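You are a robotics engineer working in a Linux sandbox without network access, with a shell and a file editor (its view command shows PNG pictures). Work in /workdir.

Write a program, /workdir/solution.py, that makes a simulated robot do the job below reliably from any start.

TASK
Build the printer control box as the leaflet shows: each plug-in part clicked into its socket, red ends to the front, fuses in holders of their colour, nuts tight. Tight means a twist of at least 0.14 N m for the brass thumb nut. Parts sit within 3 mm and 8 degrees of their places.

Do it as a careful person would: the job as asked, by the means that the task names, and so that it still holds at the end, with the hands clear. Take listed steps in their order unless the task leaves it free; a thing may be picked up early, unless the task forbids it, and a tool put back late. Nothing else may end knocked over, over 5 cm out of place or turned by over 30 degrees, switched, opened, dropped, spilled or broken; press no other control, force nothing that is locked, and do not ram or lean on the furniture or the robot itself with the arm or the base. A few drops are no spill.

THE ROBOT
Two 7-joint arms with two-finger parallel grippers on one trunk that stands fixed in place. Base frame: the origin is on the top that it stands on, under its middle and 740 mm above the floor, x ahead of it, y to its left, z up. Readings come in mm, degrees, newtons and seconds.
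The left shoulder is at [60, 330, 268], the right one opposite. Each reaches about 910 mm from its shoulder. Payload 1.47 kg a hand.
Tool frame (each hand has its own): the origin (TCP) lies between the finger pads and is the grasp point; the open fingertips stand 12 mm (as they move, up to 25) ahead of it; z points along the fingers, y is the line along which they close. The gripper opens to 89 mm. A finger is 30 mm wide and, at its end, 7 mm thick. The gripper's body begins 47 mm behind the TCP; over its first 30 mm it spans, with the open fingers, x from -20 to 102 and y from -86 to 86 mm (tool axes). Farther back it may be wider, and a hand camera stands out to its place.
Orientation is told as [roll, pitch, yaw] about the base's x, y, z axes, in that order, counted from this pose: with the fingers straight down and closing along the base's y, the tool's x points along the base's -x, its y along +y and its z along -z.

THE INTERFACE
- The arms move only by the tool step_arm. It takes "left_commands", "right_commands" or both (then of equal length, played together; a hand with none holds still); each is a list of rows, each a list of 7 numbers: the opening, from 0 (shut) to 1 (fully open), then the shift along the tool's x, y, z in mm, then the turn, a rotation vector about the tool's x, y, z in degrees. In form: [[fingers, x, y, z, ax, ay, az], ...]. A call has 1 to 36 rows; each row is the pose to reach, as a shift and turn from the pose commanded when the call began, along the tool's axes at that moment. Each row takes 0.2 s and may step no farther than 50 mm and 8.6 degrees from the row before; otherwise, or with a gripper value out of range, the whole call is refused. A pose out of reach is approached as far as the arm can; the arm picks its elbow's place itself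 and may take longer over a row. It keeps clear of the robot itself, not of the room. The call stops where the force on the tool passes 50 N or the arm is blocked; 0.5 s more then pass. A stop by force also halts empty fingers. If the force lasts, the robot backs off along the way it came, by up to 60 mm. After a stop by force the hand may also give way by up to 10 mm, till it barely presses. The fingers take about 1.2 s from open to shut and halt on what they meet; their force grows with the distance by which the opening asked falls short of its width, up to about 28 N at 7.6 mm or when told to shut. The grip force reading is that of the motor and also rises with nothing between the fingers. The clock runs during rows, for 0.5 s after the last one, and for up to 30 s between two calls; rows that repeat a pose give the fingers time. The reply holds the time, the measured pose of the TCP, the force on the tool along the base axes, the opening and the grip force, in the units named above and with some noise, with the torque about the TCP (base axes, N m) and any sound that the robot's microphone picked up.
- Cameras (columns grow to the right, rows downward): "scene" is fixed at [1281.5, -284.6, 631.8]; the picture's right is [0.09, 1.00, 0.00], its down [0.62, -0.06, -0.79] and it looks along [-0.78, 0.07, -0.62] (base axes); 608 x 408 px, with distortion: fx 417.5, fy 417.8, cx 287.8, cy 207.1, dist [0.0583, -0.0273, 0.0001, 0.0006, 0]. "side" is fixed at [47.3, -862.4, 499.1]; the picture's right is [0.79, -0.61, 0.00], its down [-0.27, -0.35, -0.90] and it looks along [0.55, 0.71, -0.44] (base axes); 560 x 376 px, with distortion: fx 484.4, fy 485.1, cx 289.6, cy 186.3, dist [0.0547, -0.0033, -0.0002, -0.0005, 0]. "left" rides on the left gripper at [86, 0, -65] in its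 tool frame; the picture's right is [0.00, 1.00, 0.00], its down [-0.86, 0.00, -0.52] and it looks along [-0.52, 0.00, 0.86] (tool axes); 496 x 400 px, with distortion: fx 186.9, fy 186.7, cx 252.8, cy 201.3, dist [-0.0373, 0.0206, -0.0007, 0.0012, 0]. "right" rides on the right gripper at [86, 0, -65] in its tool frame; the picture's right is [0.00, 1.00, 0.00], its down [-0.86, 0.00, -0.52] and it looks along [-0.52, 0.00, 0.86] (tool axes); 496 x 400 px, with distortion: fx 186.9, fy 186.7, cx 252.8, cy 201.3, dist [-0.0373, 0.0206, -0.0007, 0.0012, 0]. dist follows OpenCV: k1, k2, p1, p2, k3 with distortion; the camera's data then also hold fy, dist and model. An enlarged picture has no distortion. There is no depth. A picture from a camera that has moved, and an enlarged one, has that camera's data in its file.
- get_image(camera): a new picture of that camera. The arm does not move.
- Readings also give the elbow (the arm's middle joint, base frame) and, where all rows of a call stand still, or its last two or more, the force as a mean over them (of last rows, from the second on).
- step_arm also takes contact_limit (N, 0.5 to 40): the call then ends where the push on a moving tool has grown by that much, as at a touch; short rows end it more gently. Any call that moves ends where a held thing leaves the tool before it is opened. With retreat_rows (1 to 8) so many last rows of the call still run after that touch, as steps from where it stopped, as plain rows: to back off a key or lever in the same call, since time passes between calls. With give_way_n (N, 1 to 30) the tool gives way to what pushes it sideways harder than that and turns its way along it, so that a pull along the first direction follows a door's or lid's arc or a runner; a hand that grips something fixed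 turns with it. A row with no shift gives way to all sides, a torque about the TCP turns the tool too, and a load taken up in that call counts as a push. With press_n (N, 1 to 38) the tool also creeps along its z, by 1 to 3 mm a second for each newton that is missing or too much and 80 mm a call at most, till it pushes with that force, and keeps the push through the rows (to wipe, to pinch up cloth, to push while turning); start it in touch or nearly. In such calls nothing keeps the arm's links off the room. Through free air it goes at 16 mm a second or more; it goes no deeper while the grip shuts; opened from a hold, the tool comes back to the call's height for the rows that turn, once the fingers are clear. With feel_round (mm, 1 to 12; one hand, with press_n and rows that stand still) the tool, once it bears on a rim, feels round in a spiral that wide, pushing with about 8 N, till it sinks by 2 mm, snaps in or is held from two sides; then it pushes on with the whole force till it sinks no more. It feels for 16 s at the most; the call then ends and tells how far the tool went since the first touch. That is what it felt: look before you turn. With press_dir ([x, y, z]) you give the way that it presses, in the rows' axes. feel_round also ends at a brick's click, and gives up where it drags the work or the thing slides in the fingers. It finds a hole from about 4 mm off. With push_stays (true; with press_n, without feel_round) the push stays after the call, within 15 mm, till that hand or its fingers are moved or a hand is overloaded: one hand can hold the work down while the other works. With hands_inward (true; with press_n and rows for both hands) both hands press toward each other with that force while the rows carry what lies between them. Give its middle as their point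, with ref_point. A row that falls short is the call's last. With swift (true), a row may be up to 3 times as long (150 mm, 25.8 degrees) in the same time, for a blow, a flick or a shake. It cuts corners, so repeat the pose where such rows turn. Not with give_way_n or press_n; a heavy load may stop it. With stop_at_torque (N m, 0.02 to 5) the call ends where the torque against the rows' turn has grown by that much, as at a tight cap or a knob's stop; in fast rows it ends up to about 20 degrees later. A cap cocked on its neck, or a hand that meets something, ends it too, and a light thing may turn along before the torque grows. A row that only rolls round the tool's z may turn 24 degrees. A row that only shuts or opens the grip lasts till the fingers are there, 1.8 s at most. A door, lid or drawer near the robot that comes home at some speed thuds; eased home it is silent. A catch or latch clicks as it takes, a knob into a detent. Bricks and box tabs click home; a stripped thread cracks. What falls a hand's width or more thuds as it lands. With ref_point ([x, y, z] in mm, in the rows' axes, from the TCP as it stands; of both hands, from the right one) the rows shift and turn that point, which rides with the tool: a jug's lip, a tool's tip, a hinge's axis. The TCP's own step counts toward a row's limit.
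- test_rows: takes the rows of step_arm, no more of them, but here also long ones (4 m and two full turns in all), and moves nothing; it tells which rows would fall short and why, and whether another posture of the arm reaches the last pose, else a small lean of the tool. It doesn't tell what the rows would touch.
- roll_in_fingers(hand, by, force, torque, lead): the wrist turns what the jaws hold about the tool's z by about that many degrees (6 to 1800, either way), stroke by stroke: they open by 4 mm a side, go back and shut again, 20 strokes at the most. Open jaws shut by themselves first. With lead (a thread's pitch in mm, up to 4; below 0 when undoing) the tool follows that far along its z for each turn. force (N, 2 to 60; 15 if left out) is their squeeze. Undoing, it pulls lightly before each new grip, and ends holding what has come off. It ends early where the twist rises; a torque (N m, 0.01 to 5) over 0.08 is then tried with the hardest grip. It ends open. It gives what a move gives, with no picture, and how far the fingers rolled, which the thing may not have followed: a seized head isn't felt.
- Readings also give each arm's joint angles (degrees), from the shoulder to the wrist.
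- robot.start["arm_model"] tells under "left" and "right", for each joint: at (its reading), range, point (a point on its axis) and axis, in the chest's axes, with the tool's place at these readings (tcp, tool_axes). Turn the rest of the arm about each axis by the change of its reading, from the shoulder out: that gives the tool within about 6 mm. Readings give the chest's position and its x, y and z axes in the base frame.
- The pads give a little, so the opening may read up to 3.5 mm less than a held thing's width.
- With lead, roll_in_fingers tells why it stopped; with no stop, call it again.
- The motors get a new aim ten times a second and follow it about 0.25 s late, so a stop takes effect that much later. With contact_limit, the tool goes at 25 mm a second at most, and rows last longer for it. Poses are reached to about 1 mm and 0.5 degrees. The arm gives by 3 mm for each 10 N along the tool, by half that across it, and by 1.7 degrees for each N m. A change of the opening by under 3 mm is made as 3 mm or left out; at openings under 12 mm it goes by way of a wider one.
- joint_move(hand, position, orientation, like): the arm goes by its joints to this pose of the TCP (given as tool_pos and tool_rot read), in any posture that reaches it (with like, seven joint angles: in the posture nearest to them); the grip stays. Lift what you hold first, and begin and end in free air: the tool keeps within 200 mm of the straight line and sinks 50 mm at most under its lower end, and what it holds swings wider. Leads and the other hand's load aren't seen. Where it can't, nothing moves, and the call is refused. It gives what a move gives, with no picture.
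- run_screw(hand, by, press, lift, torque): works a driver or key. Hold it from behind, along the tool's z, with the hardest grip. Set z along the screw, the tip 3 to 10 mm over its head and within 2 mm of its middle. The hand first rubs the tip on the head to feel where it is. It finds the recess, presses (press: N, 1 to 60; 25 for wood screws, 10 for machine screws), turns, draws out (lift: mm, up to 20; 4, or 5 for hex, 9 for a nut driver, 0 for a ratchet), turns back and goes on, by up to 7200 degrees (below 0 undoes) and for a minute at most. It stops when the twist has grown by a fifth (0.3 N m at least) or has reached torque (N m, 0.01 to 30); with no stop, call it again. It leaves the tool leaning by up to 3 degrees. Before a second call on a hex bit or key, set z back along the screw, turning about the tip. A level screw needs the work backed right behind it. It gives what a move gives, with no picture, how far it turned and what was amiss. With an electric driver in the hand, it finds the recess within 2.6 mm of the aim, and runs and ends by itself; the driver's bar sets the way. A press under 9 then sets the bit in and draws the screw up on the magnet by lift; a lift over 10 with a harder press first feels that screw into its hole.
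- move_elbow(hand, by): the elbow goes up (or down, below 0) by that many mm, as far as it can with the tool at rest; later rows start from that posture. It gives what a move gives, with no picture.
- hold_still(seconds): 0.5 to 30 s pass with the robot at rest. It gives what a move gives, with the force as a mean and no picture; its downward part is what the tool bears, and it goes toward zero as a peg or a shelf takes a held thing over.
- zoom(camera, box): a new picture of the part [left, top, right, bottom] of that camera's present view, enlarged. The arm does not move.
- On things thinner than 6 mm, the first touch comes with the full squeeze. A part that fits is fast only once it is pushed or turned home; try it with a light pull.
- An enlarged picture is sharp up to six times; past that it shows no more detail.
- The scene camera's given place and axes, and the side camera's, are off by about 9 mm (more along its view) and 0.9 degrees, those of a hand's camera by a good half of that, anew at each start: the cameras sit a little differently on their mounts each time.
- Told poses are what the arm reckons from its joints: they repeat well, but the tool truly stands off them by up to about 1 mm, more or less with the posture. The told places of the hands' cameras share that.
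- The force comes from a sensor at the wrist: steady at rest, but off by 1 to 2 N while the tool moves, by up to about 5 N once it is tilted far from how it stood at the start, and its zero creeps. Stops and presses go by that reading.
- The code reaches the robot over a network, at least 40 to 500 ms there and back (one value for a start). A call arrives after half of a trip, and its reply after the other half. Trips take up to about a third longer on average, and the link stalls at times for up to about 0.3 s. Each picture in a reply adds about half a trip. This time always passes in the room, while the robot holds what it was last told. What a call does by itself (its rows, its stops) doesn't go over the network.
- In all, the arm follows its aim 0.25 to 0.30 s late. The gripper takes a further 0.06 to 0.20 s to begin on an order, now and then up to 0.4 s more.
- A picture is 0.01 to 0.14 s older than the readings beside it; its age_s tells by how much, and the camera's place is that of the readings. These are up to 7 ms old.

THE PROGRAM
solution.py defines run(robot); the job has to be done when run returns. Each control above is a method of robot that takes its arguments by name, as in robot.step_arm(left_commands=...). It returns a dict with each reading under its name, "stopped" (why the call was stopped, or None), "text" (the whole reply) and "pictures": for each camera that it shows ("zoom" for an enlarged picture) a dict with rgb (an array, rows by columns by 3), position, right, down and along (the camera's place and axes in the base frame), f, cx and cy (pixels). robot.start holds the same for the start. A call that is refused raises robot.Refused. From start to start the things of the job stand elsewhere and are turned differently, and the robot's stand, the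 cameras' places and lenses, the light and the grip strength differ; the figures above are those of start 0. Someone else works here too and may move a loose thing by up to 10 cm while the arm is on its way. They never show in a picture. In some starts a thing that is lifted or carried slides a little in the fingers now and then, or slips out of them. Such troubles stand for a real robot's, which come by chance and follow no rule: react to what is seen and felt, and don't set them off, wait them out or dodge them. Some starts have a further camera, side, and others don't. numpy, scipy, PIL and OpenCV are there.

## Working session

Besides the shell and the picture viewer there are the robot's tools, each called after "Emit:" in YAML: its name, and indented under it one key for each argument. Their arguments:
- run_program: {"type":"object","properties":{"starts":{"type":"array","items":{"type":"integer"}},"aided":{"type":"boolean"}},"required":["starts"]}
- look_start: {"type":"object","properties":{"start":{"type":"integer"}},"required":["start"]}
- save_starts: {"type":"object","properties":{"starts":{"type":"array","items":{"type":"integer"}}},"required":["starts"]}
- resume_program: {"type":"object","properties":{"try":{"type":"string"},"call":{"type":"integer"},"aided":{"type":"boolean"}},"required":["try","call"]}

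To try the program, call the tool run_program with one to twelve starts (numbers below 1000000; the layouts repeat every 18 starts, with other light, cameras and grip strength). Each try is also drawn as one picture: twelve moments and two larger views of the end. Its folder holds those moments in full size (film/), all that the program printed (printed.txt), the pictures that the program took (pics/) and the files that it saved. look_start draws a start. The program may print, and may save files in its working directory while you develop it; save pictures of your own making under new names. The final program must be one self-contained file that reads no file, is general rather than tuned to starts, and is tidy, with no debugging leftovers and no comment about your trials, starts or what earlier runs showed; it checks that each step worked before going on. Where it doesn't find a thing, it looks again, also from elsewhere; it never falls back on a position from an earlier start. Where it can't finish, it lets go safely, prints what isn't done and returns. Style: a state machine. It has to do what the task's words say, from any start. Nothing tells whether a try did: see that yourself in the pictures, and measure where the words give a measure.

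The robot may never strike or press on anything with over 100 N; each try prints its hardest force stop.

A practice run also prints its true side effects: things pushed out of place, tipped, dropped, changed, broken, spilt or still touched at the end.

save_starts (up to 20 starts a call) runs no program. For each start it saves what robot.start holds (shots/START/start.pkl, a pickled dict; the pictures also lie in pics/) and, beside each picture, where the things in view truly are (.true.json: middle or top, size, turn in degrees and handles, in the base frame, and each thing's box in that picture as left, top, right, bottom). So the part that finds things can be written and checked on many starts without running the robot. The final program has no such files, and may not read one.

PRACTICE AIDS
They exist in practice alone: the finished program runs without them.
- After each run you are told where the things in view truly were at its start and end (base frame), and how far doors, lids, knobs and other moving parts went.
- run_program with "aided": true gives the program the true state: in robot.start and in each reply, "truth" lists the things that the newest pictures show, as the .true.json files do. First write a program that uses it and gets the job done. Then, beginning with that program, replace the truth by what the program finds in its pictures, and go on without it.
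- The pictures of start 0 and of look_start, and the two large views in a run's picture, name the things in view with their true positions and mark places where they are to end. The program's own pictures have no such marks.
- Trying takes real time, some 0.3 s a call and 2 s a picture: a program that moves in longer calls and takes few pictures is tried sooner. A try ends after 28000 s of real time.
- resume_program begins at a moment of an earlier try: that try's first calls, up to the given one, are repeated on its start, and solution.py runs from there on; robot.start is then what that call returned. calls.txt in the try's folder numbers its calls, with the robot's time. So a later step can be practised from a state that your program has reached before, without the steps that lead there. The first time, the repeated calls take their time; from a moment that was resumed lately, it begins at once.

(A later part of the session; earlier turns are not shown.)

```bash
cd /workdir && cat src/e_vision.py src/h_search.py dev/trace.py dev/resume.py dev/build.py
```

```text
# ----------------------------------------------------------------------------
# Pictures, and fitting a shape's edges to them
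# ----------------------------------------------------------------------------
class View:
    """An undistorted picture with its camera's pose."""

    def __init__(self, picture, correction=None, hand=None):
        self.rgb = np.ascontiguousarray(picture["rgb"], dtype=np.uint8)
        if np.any(picture.get("dist", 0)):
            lens, plain = (np.array([[picture["f"], 0, picture["cx"]], [0, picture[name], picture["cy"]], [0, 0, 1]]) for name in ("fy", "f"))
            self.rgb = cv2.undistort(self.rgb, lens, np.array(picture["dist"], float), None, plain)
        axes = np.array([picture["right"], picture["down"], picture["along"]]).T
        self.told = pose(picture["position"], Rotation.from_matrix(axes).as_matrix())
        self.camera = self.told if correction is None else self.told @ correction
        self.f, self.centre = float(picture["f"]), np.array([picture["cx"], picture["cy"]], float)
        self.size = np.array(self.rgb.shape[1::-1])
        self.screens = self.hand = hand  # boxes that may stand in front of what is looked at

    @property
    def eye(self):
        return self.camera[:3, 3]

    @cached_property
    def smooth(self):
        return cv2.GaussianBlur(self.rgb.astype(np.float32), (0, 0), 0.8)

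    @cached_property
    def tones(self):
        """The picture, smoothed, with the contrast of dark parts raised."""
        return cv2.GaussianBlur(48.4 * (self.rgb.astype(np.float32) / 16 + 0.3) ** 0.6, (0, 0), 0.7)

    def project(self, points):
        local = (np.asarray(points) - self.eye) @ self.camera[:3, :3]
        return self.centre + self.f * local[..., :2] / np.maximum(local[..., 2:], 1.0)

    def rays(self, pixels):
        flat = (np.asarray(pixels, float) - self.centre) / self.f
        return flat @ self.camera[:3, :2].T + self.camera[:3, 2]

    def on_level(self, pixels, z):
        rays = self.rays(pixels)
        return self.eye + rays * ((z - self.eye[2]) / rays[..., 2:])

    def shows(self, pixels, border=0):
        return np.all((pixels >= border) & (pixels <= self.size - 1 - border), axis=-1)

    def sees(self, points, border=3):
        seen = self.shows(self.project(points), border)
        return seen if self.screens is None else seen & ~self.screens.hides(points, self.eye)


def sample(image, pixels):
    pixels = pixels.astype(np.float32)
    return cv2.remap(image, pixels[..., 0], pixels[..., 1], cv2.INTER_LINEAR, borderMode=cv2.BORDER_REPLICATE)


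def visible_edges(shape, T, view):
    chosen = shape.seen_edges(apply(inverse(T), view.eye))
    return chosen[view.sees(apply(T, shape.edge_points[chosen]))]


@dataclass
class Match:
    """For each edge point: how far off the picture's edge lies, and how that changes with the point."""

    points: np.ndarray
    gaps: np.ndarray
    across: np.ndarray
    slopes: np.ndarray
    strengths: np.ndarray


def match_edges(shape, T, view, chosen, reach, slip=0.0):
    points = apply(T, shape.edge_points[chosen])
    if not len(points):
        return Match(points, np.zeros(0), np.zeros((0, 2)), np.zeros((0, 3)), np.zeros(0))
    pixels = view.project(points)
    along = view.project(points + 0.1 * shape.edge_ways[chosen] @ T[:3, :3].T) - pixels
    along /= np.linalg.norm(along, axis=1, keepdims=True) + 1e-9
    across = along[:, ::-1] * (1, -1)
    steps = np.arange(-int(2 * reach + 3), int(2 * reach + 3) + 1)
    line = (pixels + slip)[:, None] + steps[None, :, None] * across[:, None]
    before, on, after = (sample(view.tones, line + k * along[:, None]) for k in (-1.5, 0, 1.5))
    profile = (before + on + after) / 3
    rise = np.linalg.norm(profile[:, 2:] - profile[:, :-2], axis=2) / 2
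    sideways = np.linalg.norm(after - before, axis=2)[:, 2:-2] / 3
    left, mid, right = rise[:, :-2], rise[:, 1:-1], rise[:, 2:]
    clean = np.maximum(mid - 1.5 * sideways - 0.5, 0) * ((mid >= left) & (mid > right))
    worth = clean / (clean + 4.0)
    best = np.argmax(np.sqrt(clean) * worth * np.exp(-0.5 * (steps[2:-2] / reach) ** 2), axis=1)
    pick = np.arange(len(points)), best
    gaps = steps[2:-2][best] + np.clip(0.5 * (right[pick] - left[pick]) / (2 * mid[pick] - left[pick] - right[pick] + 1e-6), -0.5, 0.5)
    local = (points - view.eye) @ view.camera[:3, :3]
    slopes = np.c_[across, -np.sum(across * local[:, :2], 1) / local[:, 2]] * (view.f / local[:, 2:])
    return Match(points, gaps, across, slopes @ view.camera[:3, :3].T, worth[pick])


def pose_rows(match, T):
    """How each gap closes with a nudge of T in its own frame."""
    return np.hstack([match.slopes @ T[:3, :3], np.cross(match.points - T[:3, 3], match.slopes) @ T[:3, :3]])


def robust_step(rows, gaps, strengths, reach, stiffness, pull=0.0):
    """Least squares that sets outliers aside; stiffness and pull are a prior on the step."""
    step = np.zeros(rows.shape[1])
    for width in (2.5 * reach, 1.5 * reach, max(reach, 1.2)):
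        weights = strengths * np.maximum(1 - ((gaps - rows @ step) / width) ** 2, 0) ** 2
        step = np.linalg.solve((rows.T * weights) @ rows + stiffness, (rows.T * weights) @ gaps + np.sum(stiffness * pull, 1))
    return step


def edge_score(matches):
    """The share of the edges that the pictures bear out."""
    gaps, strengths = (np.concatenate([getattr(m, name) for m in matches]) for name in ("gaps", "strengths"))
    return float(np.sum(strengths * np.exp(-0.5 * gaps**2)) / (len(gaps) + 5))


REACHES = (5, 3, 2, 1.3, 1.3)  # pixels, round by round
FREE = np.diag([0.3, 0.3, 0.3, 30.0, 30.0, 30.0])
LEVEL = np.diag([0.3, 0.3, 0.3, 1e12, 1e12, 30.0])


def doubts(T, frame, shifts, turns):
    """The stiffness of a prior on T, from how far it may be off along and about a frame's axes."""
    axes = T[:3, :3].T @ frame[:3, :3]
    return block_diag(*(axes @ np.diag(80 / np.square(spread)) @ axes.T for spread in (shifts, np.radians(turns))))


def fit_edges(shape, T, views, reaches=REACHES, stiffness=FREE, anchor=None):
    """The pose near T at which the shape's edges lie on those of the pictures, and its score.

    Each picture may slip by a few pixels, as the arm knows the camera's place only so well.
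    """
    seen_at, slips = None, np.zeros((len(views), 2))
    stiffness = block_diag(stiffness, np.eye(slips.size) * (6.0 if len(views) > 1 else 1e6))
    for reach in reaches:
        if seen_at is None or angle_between(seen_at, T) > 1.5 or distance(seen_at, T) > 1.0:
            seen_at, chosen = T, [visible_edges(shape, T, view) for view in views]
        matches = [match_edges(shape, T, view, c, reach, slip) for view, c, slip in zip(views, chosen, slips)]
        rows = np.hstack([np.vstack([pose_rows(m, T) for m in matches]), block_diag(*[m.across for m in matches])])
        back = np.eye(4) if anchor is None else inverse(T) @ anchor
        pull = np.r_[back[:3, 3], np.radians(turn_vector(back[:3, :3])), -slips.ravel()]
        step = robust_step(rows, np.concatenate([m.gaps for m in matches]), np.concatenate([m.strengths for m in matches]),
                           reach, stiffness, pull)
        T, slips = T @ nudge(step), slips + step[6:].reshape(-1, 2)
    return T, edge_score(matches)


# ----------------------------------------------------------------------------
# Finding how a part lies: a search over its poses by colours and edges
# ----------------------------------------------------------------------------
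SLANTS = 8  # edge directions that are told apart


def sphere(count):
    z, angle = 1 - (2 * np.arange(count) + 1) / count, np.arange(count) * 2.39996
    return np.c_[np.sqrt(1 - z**2) * np.cos(angle), np.sqrt(1 - z**2) * np.sin(angle), z]


class Aspects:
    """A few face points and edge points of a shape, for each side that it can be seen from."""

    def __init__(self, shape, count):
        self.sides = sphere(220)
        faces, edges, weights = [], [], []
        for side in self.sides:
            chosen, areas = shape.seen_faces(shape.middle + 300 * side)
            faces.append(chosen[evenly(areas, count)])
            chosen = shape.seen_edges(shape.middle + 300 * side)
            lengths = np.linalg.norm(np.cross(shape.edge_ways[chosen], side), axis=1) * shape.spacing
            edges.append(chosen[evenly(lengths, count)])
            weights.append(areas.sum())
        self.face_points, self.face_stuffs = shape.face_points[faces] - shape.middle, shape.face_stuffs[faces]
        self.edge_points, self.edge_ways = shape.edge_points[edges] - shape.middle, shape.edge_ways[edges]
        self.area = np.mean(weights)
        self.weights = np.array(weights) / self.area


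def edge_evidence(flat, scale):
    """For each edge direction, how surely a picture has such an edge at each pixel."""
    gx, gy = (cv2.Sobel(flat, cv2.CV_32F, *order, scale=scale / 8) for order in ((1, 0), (0, 1)))
    xx, yy, xy = (cv2.GaussianBlur(np.einsum("ijk,ijk->ij", a, b), (0, 0), 1.0) for a, b in ((gx, gx), (gy, gy), (gx, gy)))
    power = np.hypot(xx - yy, 2 * xy) + 1e-6
    strength = np.maximum(np.sqrt(power) - 0.7 * cv2.blur(np.minimum(np.sqrt(power), 4), (11, 11)) - 0.3, 0)
    strength /= strength + 2.5
    angles = 2 * np.pi * np.arange(SLANTS, dtype=np.float32) / SLANTS
    return [strength * ramp(((yy - xx) * np.cos(a) - 2 * xy * np.sin(a)) / power, 0.35, 0.85) for a in angles]


class Clues:
    """What one view says about a part near a point, laid out on the level of that point."""

    def __init__(self, view, ground, kind, centre, leeway):
        shape = kind.shape
        self.view, self.kind, self.centre = view, kind, centre
        self.cell = min(shape.radius / 20, 2.0)
        self.half = int((1.7 * shape.radius + leeway + 8) / self.cell)
        fine = (np.arange(4 * self.half + 2) - 2 * self.half - 0.5) * self.cell / 2
        coarse = np.arange(-self.half, self.half + 1) * self.cell
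        points = grid(coarse, coarse) + centre
        rays = (points[::3, ::3] - view.eye).reshape(-1, 3)
        sight = centre - view.eye
        seen = view.sees(view.eye + rays * ((sight @ sight) / (rays @ sight))[:, None]).reshape(points[::3, ::3].shape[:2])
        seen = cv2.erode(cv2.resize(seen.astype(np.float32), points.shape[:2], interpolation=cv2.INTER_NEAREST), np.ones((3, 3)))
        pitch = self.cell / 2 * view.f / (sight @ view.camera[:3, 2])
        tones = view.tones if pitch < 1.5 else cv2.GaussianBlur(view.tones, (0, 0), 0.4 * pitch)
        edges = edge_evidence(sample(tones, view.project(grid(fine, fine) + centre)), 1 / min(pitch, np.sqrt(pitch)))
        edges = [cv2.resize(e, points.shape[:2], interpolation=cv2.INTER_AREA) for e in edges]
        self.colours = ground.evidence(view, points, shape.stuffs) * seen
        self.maps = []
        for blur in (1.8, 1.1, 0.6):
            spread = cv2.getStructuringElement(cv2.MORPH_ELLIPSE, (3, 3))
            layers = [*self.colours, *((cv2.dilate(e, spread, iterations=int(blur + 0.3)) - 0.3) * seen for e in edges)]
            self.maps.append(np.array([cv2.GaussianBlur(layer, (0, 0), blur) for layer in layers]).ravel())

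    def lay(self, offsets):
        """Where points, given from the centre, come to lie in the maps."""
        eye = self.view.eye - self.centre
        return (eye[:2] + (offsets[..., :2] - eye[:2]) * (eye[2] / (eye[2] - offsets[..., 2:]))) / self.cell

    def index(self, layers, places):
        side = 2 * self.half + 1
        cells = np.clip(np.rint(places).astype(np.int32) + self.half, 0, side - 1)
        return ((layers * side + cells[..., 1]) * side + cells[..., 0]).astype(np.int32)

    def rate(self, axes, offsets, shifts, stage):
        """A quick score for each pose (axes, and the middle's offset) with each further shift."""
        aspects = self.kind.aspects
        side = np.argmax((self.view.eye - self.centre) @ axes @ aspects.sides.T, axis=1)
        back = axes.transpose(0, 2, 1)
        faces = self.index(aspects.face_stuffs[side], self.lay(aspects.face_points[side] @ back + offsets[:, None]))
        points = aspects.edge_points[side] @ back + offsets[:, None]
        places = self.lay(points)
        ways = self.lay(points + aspects.edge_ways[side] @ back) - places
        slants = np.rint(np.arctan2(ways[..., 1], ways[..., 0]) * SLANTS / np.pi).astype(int) % SLANTS
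        edges = self.index(len(self.colours) + slants, places)
        steps = (np.rint(self.lay(shifts)) @ (1, 2 * self.half + 1)).astype(np.int32)
        colour, edge = (self.maps[stage].take(at[:, :, None] + steps, mode="clip").mean(1) for at in (faces, edges))
        return colour * aspects.weights[side, None] + 1.5 * edge

    def colour_score(self, T):
        """How well the colours fit on the part, less how much its mark spills past its outline."""
        shape = self.kind.shape
        chosen, areas = shape.seen_faces(apply(inverse(T), self.view.eye))
        at = self.index(shape.face_stuffs[chosen], self.lay(apply(T, shape.face_points[chosen]) - self.centre))
        outline = self.lay(apply(T, shape.hull) - self.centre)
        ways = np.array([turn(EZ, angle)[:2, 0] for angle in range(0, 360, 15)])
        middle = outline.mean(0)
        ring = middle + ways * (((outline - middle) @ ways.T).max(0)[:, None] + 3)
        spill = np.maximum(self.colours.ravel()[self.index(shape.stuffs.index(self.kind.mark), ring)], 0).mean()
        return self.colours.ravel()[at] @ areas / ((areas.sum() + self.kind.aspects.area) / 2) - spill


def lattice(*axes):
    return np.array(list(itertools.product(*axes)), float)


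def distinct(kind, axes, offsets, scores, count, apart):
    """The best poses, leaving out those that resemble a better one."""
    scores, kept = scores.copy(), []
    while len(kept) < count and scores.max() > -np.inf:
        best = np.argmax(scores)
        kept.append(best)
        likeness = np.einsum("nij,sij->ns", axes, axes[best] @ kind.symmetries).max(1)
        scores[(likeness > 1 + 2 * np.cos(np.radians(apart))) & (np.linalg.norm(offsets - offsets[best], axis=1) < kind.shape.radius / 4)] = -np.inf
    return kept


def search_pose(kind, views, ground, centre, leeway, floors, finalists=5):
    """The pose that fits the views best, for a part that lies within the leeway of a point on one of the floors; and its score."""
    shape = kind.shape
    clues = [Clues(view, ground, kind, centre, leeway) for view in views]
    cell = clues[0].cell
    step = min(20.0, 800 / shape.radius)
    axes = np.array([turn(EZ, yaw) @ rest for rest in kind.rests for yaw in np.arange(0, 360, step)])
    axes = axes[distinct(kind, axes, np.zeros((len(axes), 3)), np.zeros(len(axes)), len(axes), step / 3)]
    heights = -((shape.hull - shape.middle) @ axes[:, 2].T).min(0)
    offsets = np.outer(heights + min(floors) - centre[2], EZ)
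    span = np.arange(-round(leeway / cell / 4), round(leeway / cell / 4) + 1) * cell * 4
    shifts = lattice(span, span, np.array(floors) - min(floors))
    shifts = shifts[np.hypot(shifts[:, 0], shifts[:, 1]) < leeway + 3 * cell]
    around = lattice(*[(0, -1, 1)] * 3)
    for stage, (count, shift) in enumerate(((24, 2.0), (12, 1.0), (finalists, 0))):
        scores = sum(clue.rate(axes, offsets, shifts, stage) for clue in clues)
        offsets = offsets + shifts[scores.argmax(1)]
        kept = distinct(kind, axes, offsets, scores.max(1), count, 1.2 * step)
        axes, offsets = axes[kept], offsets[kept]
        if shift:
            turns = Rotation.from_rotvec(around * step / (2 + 2 * stage), degrees=True).as_matrix()
            axes, offsets = (turns @ axes[:, None]).reshape(-1, 3, 3), np.repeat(offsets, len(turns), axis=0)
            shifts = around * shift * cell
    results = []
    for R, offset in zip(axes, offsets):
        T, edges = fit_edges(shape, pose(centre + offset - R @ shape.middle, R), views, (9, 6) * (not kind.tumbles) + REACHES)
        in_sight = sum(view.sees(apply(T, shape.hull)).mean() for view in views) / min(len(views), 2)
        results.append((T, (edges + 0.5 * np.mean([clue.colour_score(T) for clue in clues])) * min(in_sight / 0.7, 1)))
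    return max(results, key=lambda result: result[1])


import pickle, time, sys, traceback, re, os
_f=open('log.txt','w'); _pics=open('pics.pkl','wb'); _J=[]; _n=[0,0]
os.makedirs('snap',exist_ok=True)
def print(*a): _f.write(' '.join(map(str,a))+'\n'); _f.flush()
def _r(v,n=1): return '('+' '.join(f'{x:.{n}f}' for x in v)+')'
def _K(T):
    b=_J[0].bench; return T if b is None else b.to_kit@T
def _P(T): T=_K(T); return _r(T[:3,3])+f' t{tilt_of(T):.0f} y{heading(T[:3,0]):.0f}'
def _D(A,B): d=inverse(A)@B; return _r(d[:3,3])+_r(turn_vector(d[:3,:3]))
_call=Arm.call
def call(self,control,**a):
    who=[f.name for f in traceback.extract_stack()[:-1] if f.name not in('run','w','play','line','shift','<module>','look')][-2:]
    r=_call(self,control,**a); _n[0]+=1
    extra=[l for l in r['text'].split('\n') if not re.match(r'(left|right)_|time_s|chest',l)]
    if control!='zoom':
        o={k:v for k,v in a.items() if k in('contact_limit','press_n','feel_round','torque','by','lead','give_way_n','stop_at_torque')}
        print(f'   #{_n[0]} {r["time_s"]:.0f}s','/'.join(who),control[:4],o or '',_r(_K(self.tool)[:3,3]),'e',_r((self.tool-self.aim)[:3,3]) if 0 else '','F',_r(self.force),'Mz %.2f'%self.reading('torque')[2],'w',self.width,' | '.join(extra)[:300])
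    return r
Arm.call=call
_look=Arm.look
def look(self,*a):
    v=_look(self,*a); who=[f.name for f in traceback.extract_stack()[:-1] if f.name!='w'][-1]; b=_J[0].bench
    pickle.dump(dict(self.readings['pictures']['zoom'],n=_n[1],tag=who,tool=self.tool,width=self.width,C=self.correction,truth=self.readings.get('truth'),K=b and b.kit,
        things=b and [(t.kind.name,t.pose,t is _J[0].thing) for t in b.things],ground=b and b.ground and (b.ground.grey,b.ground.board)),_pics); _pics.flush()
    print(f'   pic {_n[1]} {who}'); _n[1]+=1
    return v
Arm.look=look
def _truth(t):
    tr=[x for x in _J[0].arm.readings.get('truth') or [] if t.kind.name in x['name']]
    if not tr: return ''
    x=min(tr,key=lambda x:np.linalg.norm(x['centre']-t.middle)); return ' err'+_r(_J[0].bench.to_kit[:3,:3]@(t.middle-x['centre']))+f" tt{x.get('tilt',0):.0f}"
def _wrap(cls,name,before,after):
    f=getattr(cls,name)
    def w(self,*a,**k):
        b=before(self,*a) if before else None; r=f(self,*a,**k); s=after(self,b,r,*a)
        if s: print(' ',name,s)
        return r
    w.__name__=name; setattr(cls,name,w)
_wrap(Hands,'refind',lambda s,t,*a:t.pose,lambda s,b,r,t,*a:f'{r:.2f} d{_D(b,t.pose)} {_P(t.pose)}{_truth(t)}')
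_wrap(Hands,'study_hold',lambda s,*a:s.grasp,lambda s,b,r,*a:f'{s.held.score:.2f} d(tool){_r(apply(inverse(s.grasp),s.held.kind.shape.middle)-apply(inverse(b),s.held.kind.shape.middle))}{_r(turn_vector((inverse(s.grasp)@b)[:3,:3]))} w{s.arm.width}{_truth(s.held)}')
_wrap(Hands,'refind_host',lambda s,p:p.carrier.pose,lambda s,b,r,p:f'{r:.2f} d{_D(b,p.carrier.pose)} {_P(p.carrier.pose)}{_truth(p.carrier)}')
_wrap(Hands,'fit',None,lambda s,b,r,m:f'-> {r} clicked {s.arm.clicked}')
_wrap(Planner,'plan',None,lambda s,b,m,*a:m and f'w{m.width:.0f} open{m.opening:.0f} {lean_of(m.start@m.grasp):.0f}/{lean_of(m.target@m.grasp):.0f} c{m.cost:.1f} -> {m.place.name if m.place else _P(m.target)}')
_wrap(Job,'inspect',None,lambda s,b,r:s.thing and f'{s.thing.score:.2f} {_P(s.thing.pose)}{_truth(s.thing)}')
_wrap(Bench,'discover',lambda s,*a:list(s.things),lambda s,b,r,*a:' '.join(f'{t.kind.name[:3]}{_r(apply(s.to_kit,t.middle)[:2],0)}{t.score:.2f}' for t in s.things if t not in b) or 'nothing')
class _Pk(pickle.Pickler):
    def persistent_id(s,o):
        if isinstance(o,Kind): return ('kind',o.name)
        if o is _J[0].robot: return ('robot',)
        if isinstance(o,type) and globals().get(o.__name__) is o and o.__module__==Job.__module__: return ('cls',o.__name__)
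def _chosen(s,b,r):
    with open(f'snap/{_n[0]}.pkl','wb') as f:
        keep=s.arm.readings; s.arm.readings={k:v for k,v in keep.items() if k!='pictures'}; _Pk(f).dump(s); s.arm.readings=keep
    print(f'== {s.place and s.place.name} call {_n[0]} t {s.arm.readings["time_s"]:.0f} cpu {time.process_time():.0f}')
_wrap(Job,'choose',None,_chosen)
def run(robot):
    job=Job(robot)
    if 'SNAP' in globals():
        import io,base64,zlib
        class U(pickle.Unpickler):
            def persistent_load(s,p): return robot if p[0]=='robot' else globals()[p[1]] if p[0]=='cls' else {**KINDS,'box':BOX,'fuse holders':HOLDERS}[p[1]]
        old=U(io.BytesIO(zlib.decompress(base64.b64decode(SNAP)))).load(); _n[0]=SNAP_CALL
        job.__dict__.update(old.__dict__); job.arm.readings.update(robot.start); job.find_box=job.choose
        fresh=leaflet_places(job.bench.box)
        for a,b in zip(fresh,job.bench.places): a.part=b.part
        job.bench.places=fresh; job.hands=Hands(job.arm,job.bench)
    _J.append(job)
    try: experiment(job) if 'experiment' in globals() else job.run()
    except Exception: print(traceback.format_exc())
    print('END',job.arm.readings['time_s'],'cpu',time.process_time())
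import sys,zlib,base64; sys.path.insert(0,'/workdir/dev'); import build
run,call=sys.argv[1:3]
open('/tmp/snap.py','w').write(f"SNAP_CALL={call}\nSNAP={base64.b64encode(zlib.compress(open(f'/workdir/runs/{run}/snap/{call}.pkl','rb').read()))!r}\n")
build.build('z','/workdir/solution.py',['/workdir/dev/trace.py','/tmp/snap.py']+sys.argv[3:])
import glob,sys
def build(upto='z',out=None,extra=()):
    s=''.join(open(f).read() for f in sorted(glob.glob('/workdir/src/*.py')) if f.split('/')[-1][0]<=upto)
    s=s.rstrip('\n')+'\n'+''.join('\n\n'+open(f).read() for f in extra)
    if out: open(out,'w').write(s)
    return s
if __name__=='__main__':
    build('z','/workdir/dev/core.py'); build('z','/workdir/solution.py',sys.argv[1:])
```

```bash
cd /workdir && grep -n "" runs/012_start0/log.txt | wc -l; awk '/#16[0-9] /{f=1} f' runs/012_start0/log.txt | sed -e 's/right joints allow a turn[^|]*//' | cut -c1-260 | head -60
```

```text
367
   #160 273s travel/swing_to join  (-140.0 6.9 69.8) e  F (-0.1 0.4 -0.4) Mz 0.02 w 22.4 
   pic 68 take
  refind 1.01 d(0.4 -0.1 -0.0)(0.2 0.2 -0.3) (-143.1 5.0 0.4) t1 y0 err(0.4 -0.9 0.6) tt0
   #162 275s take/take step {'contact_limit': 4} (-139.2 5.5 49.6) e  F (-0.2 0.1 0.2) Mz 0.01 w 22.4 
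   #163 276s take/trim step {'contact_limit': 5} (-139.5 5.4 49.7) e  F (0.1 0.4 0.2) Mz 0.01 w 22.4 
   #164 278s take/trim step {'contact_limit': 5} (-139.5 5.4 49.6) e  F (-0.1 0.5 0.2) Mz 0.00 w 22.4 
   #165 279s take/take step {'contact_limit': 4} (-139.5 5.7 40.8) e  F (0.2 0.3 0.2) Mz 0.01 w 22.4 
   #166 281s take/take step {'contact_limit': 3} (-139.6 6.1 37.5) e  F (-0.4 0.3 -0.1) Mz 0.01 w 22.4 
   #167 283s take/set_opening step  (-139.5 6.2 37.7) e  F (-0.4 0.2 0.1) Mz 0.01 w 12.9 
   #168 285s take/take step  (-139.6 5.8 43.3) e  F (0.0 0.3 0.2) Mz 0.00 w 12.9 
   #169 286s take/rise step  (-139.7 6.4 76.0) e  F (-0.2 0.1 -0.1) Mz 0.00 w 12.9 
   pic 69 study_hold
  study_hold 0.69 d(tool)(0.3 0.5 -0.1)(0.6 -0.5 -0.3) w12.9 err(0.5 -0.4 1.0) tt0
   #171 288s carry/travel step  (-139.3 6.8 125.7) e  F (0.0 0.7 0.2) Mz 0.00 w 12.9 
   #172 290s travel/swing_to join  (-41.9 28.2 125.6) e  F (-0.4 0.3 -0.2) Mz 0.00 w 12.9 
   #173 292s carry/travel step  (-42.5 28.1 67.6) e  F (-0.3 0.9 0.2) Mz 0.02 w 12.9 
   pic 70 study_hold
  study_hold 0.71 d(tool)(-0.1 0.6 -0.2)(0.4 -0.0 0.0) w12.9 err(0.4 -1.4 0.8) tt0
   pic 71 refind_host
  refind_host 0.64 d(0.2 0.2 -0.1)(0.0 -0.0 -0.0) (0.8 0.3 10.5) t0 y-0 err(1.0 -0.5 0.6) tt0
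   #176 295s fit/fit step {'contact_limit': 4} (-42.1 28.8 57.5) e  F (-0.2 0.4 0.3) Mz 0.01 w 12.9 
   #177 296s fit/trim step {'contact_limit': 5} (-41.8 29.1 59.1) e  F (-0.2 0.4 0.5) Mz 0.01 w 12.9 
   #178 297s fit/trim step {'contact_limit': 5} (-42.1 29.0 57.6) e  F (-0.1 0.4 0.2) Mz 0.00 w 12.9 
   #179 300s fit/fit step {'contact_limit': 4} (-41.6 29.0 54.2) e  F (-0.4 -0.3 0.3) Mz 0.00 w 12.9 | stopped in row 7 (right hand): the force on the tool changed by as much as was asked; the commanded pose now lies on the row's line, as far along as the tool
   #180 302s fit/fit step {'press_n': 8} (-40.7 28.9 54.3) e  F (-2.7 -1.7 7.9) Mz -0.01 w 12.9 
   #181 303s fit/fit step {'press_n': 16} (-40.7 29.1 54.3) e  F (-6.6 -2.9 16.3) Mz -0.03 w 12.9 
   #182 305s fit/fit step {'press_n': 26} (-40.5 29.2 54.0) e  F (-11.4 -4.8 26.6) Mz -0.01 w 12.9 
   #183 307s fit/fit step {'press_n': 36} (-40.0 28.8 45.8) e  F (0.0 -0.2 1.4) Mz 0.01 w 12.9 | heard: snap | stops so far: 1, the hardest at 62 N | stopped in row 4 (right hand): the force on the tool passed its limit at 62 N (the readings are from after the
  fit -> -3.364384878982783 clicked False
   #184 308s let_go/set_opening step  (-40.0 28.9 45.8) e  F (0.2 0.6 0.5) Mz 0.01 w 18.2 | stops so far: 1, the hardest at 62 N
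   #185 310s fit/rise step  (-40.2 29.2 78.1) e  F (-0.4 0.4 0.4) Mz 0.00 w 18.2 | stops so far: 1, the hardest at 62 N
   pic 72 fit
  refind 0.55 d(0.6 0.7 -0.0)(-0.1 0.1 0.1) (-43.0 28.2 8.8) t0 y0 err(3.5 -1.0 -3.0) tt0
== driver 2 call 186 t 310 cpu 40
   #187 313s inspect/set_opening step  (-40.2 29.2 77.5) e  F (-0.3 0.5 0.4) Mz 0.00 w 88.8 | stops so far: 1, the hardest at 62 N
   #188 316s travel/swing_to join  (-266.4 -48.8 87.0) e  F (-0.5 0.3 0.0) Mz 0.03 w 88.8 stops so far: 1, the hardest at 62 N
   pic 73 close_views
   #190 319s travel/swing_to join  (-268.3 -47.6 86.5) e  F (-0.5 0.5 0.5) Mz 0.02 w 88.8 stops so far: 1, the hardest at 62 N
   pic 74 close_views
  inspect 1.13 (-278.6 -52.2 8.3) t94 y8 err(0.2 0.2 0.9) tt95
  plan w13 open23 19/75 c8.6 -> (91.4 -109.0 0.0) t0 y-118
   #192 323s take/set_opening step  (-269.3 -48.6 86.6) e  F (-0.2 0.2 0.5) Mz 0.01 w 23.1 | stops so far: 1, the hardest at 62 N
   #193 326s travel/swing_to join  (-245.0 -45.1 62.3) e  F (-0.7 0.2 0.3) Mz 0.02 w 23.1 stops so far: 1, the hardest at 62 N
   pic 75 take
  refind 1.00 d(-0.0 0.2 -0.3)(0.1 -0.1 0.1) (-278.9 -52.5 8.4) t94 y7 err(-0.1 -0.0 0.9) tt95
   #195 328s take/take step {'contact_limit': 4} (-246.6 -45.2 45.8) e  F (-0.6 0.2 0.3) Mz 0.03 w 23.1 | stops so far: 1, the hardest at 62 N
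   #196 329s take/trim step {'contact_limit': 5} (-245.3 -45.2 46.0) e  F (-0.6 -0.1 0.3) Mz 0.01 w 23.1 | stops so far: 1, the hardest at 62 N
   #197 330s take/trim step {'contact_limit': 5} (-245.4 -45.2 46.0) e  F (-0.7 -0.2 0.4) Mz 0.01 w 23.1 | stops so far: 1, the hardest at 62 N
   #198 332s take/take step {'contact_limit': 4} (-245.5 -44.0 33.4) e  F (-0.4 0.5 0.4) Mz 0.04 w 23.1 | stops so far: 1, the hardest at 62 N
   #199 334s take/take step {'contact_limit': 3} (-245.8 -44.3 30.3) e  F (-0.1 0.7 0.4) Mz 0.05 w 23.1 | stops so far: 1, the hardest at 62 N
   #200 336s take/set_opening step  (-245.7 -44.3 30.3) e  F (-0.1 0.5 0.5) Mz 0.04 w 13.2 | stops so far: 1, the hardest at 62 N
   #201 338s take/take step  (-245.6 -44.0 36.5) e  F (-0.5 0.2 0.1) Mz 0.02 w 13.2 | stops so far: 1, the hardest at 62 N
   #202 339s take/rise step  (-245.5 -44.6 69.1) e  F (-0.5 0.0 0.2) Mz 0.02 w 13.2 | stops so far: 1, the hardest at 62 N
   pic 76 study_hold
  study_hold 0.52 d(tool)(0.3 0.9 0.0)(0.3 -0.1 0.4) w13.2 err(0.5 -0.5 0.5) tt95
driver 2: there is no clear way
   #204 341s let_go/set_opening step  (-245.4 -44.5 68.8) e  F (-0.6 0.0 0.4) Mz 0.02 w 18.2 | stops so far: 1, the hardest at 62 N
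   #205 343s recover/rise step  (-245.3 -45.6 100.7) e  F (-0.6 0.1 0.4) Mz 0.01 w 18.2 | stops so far: 1, the hardest at 62 N
== driver 2 call 205 t 343 cpu 41
   #206 345s inspect/set_opening step  (-245.2 -45.1 100.7) e  F (-0.5 0.2 0.3) Mz 0.01 w 88.4 | stops so far: 1, the hardest at 62 N
```

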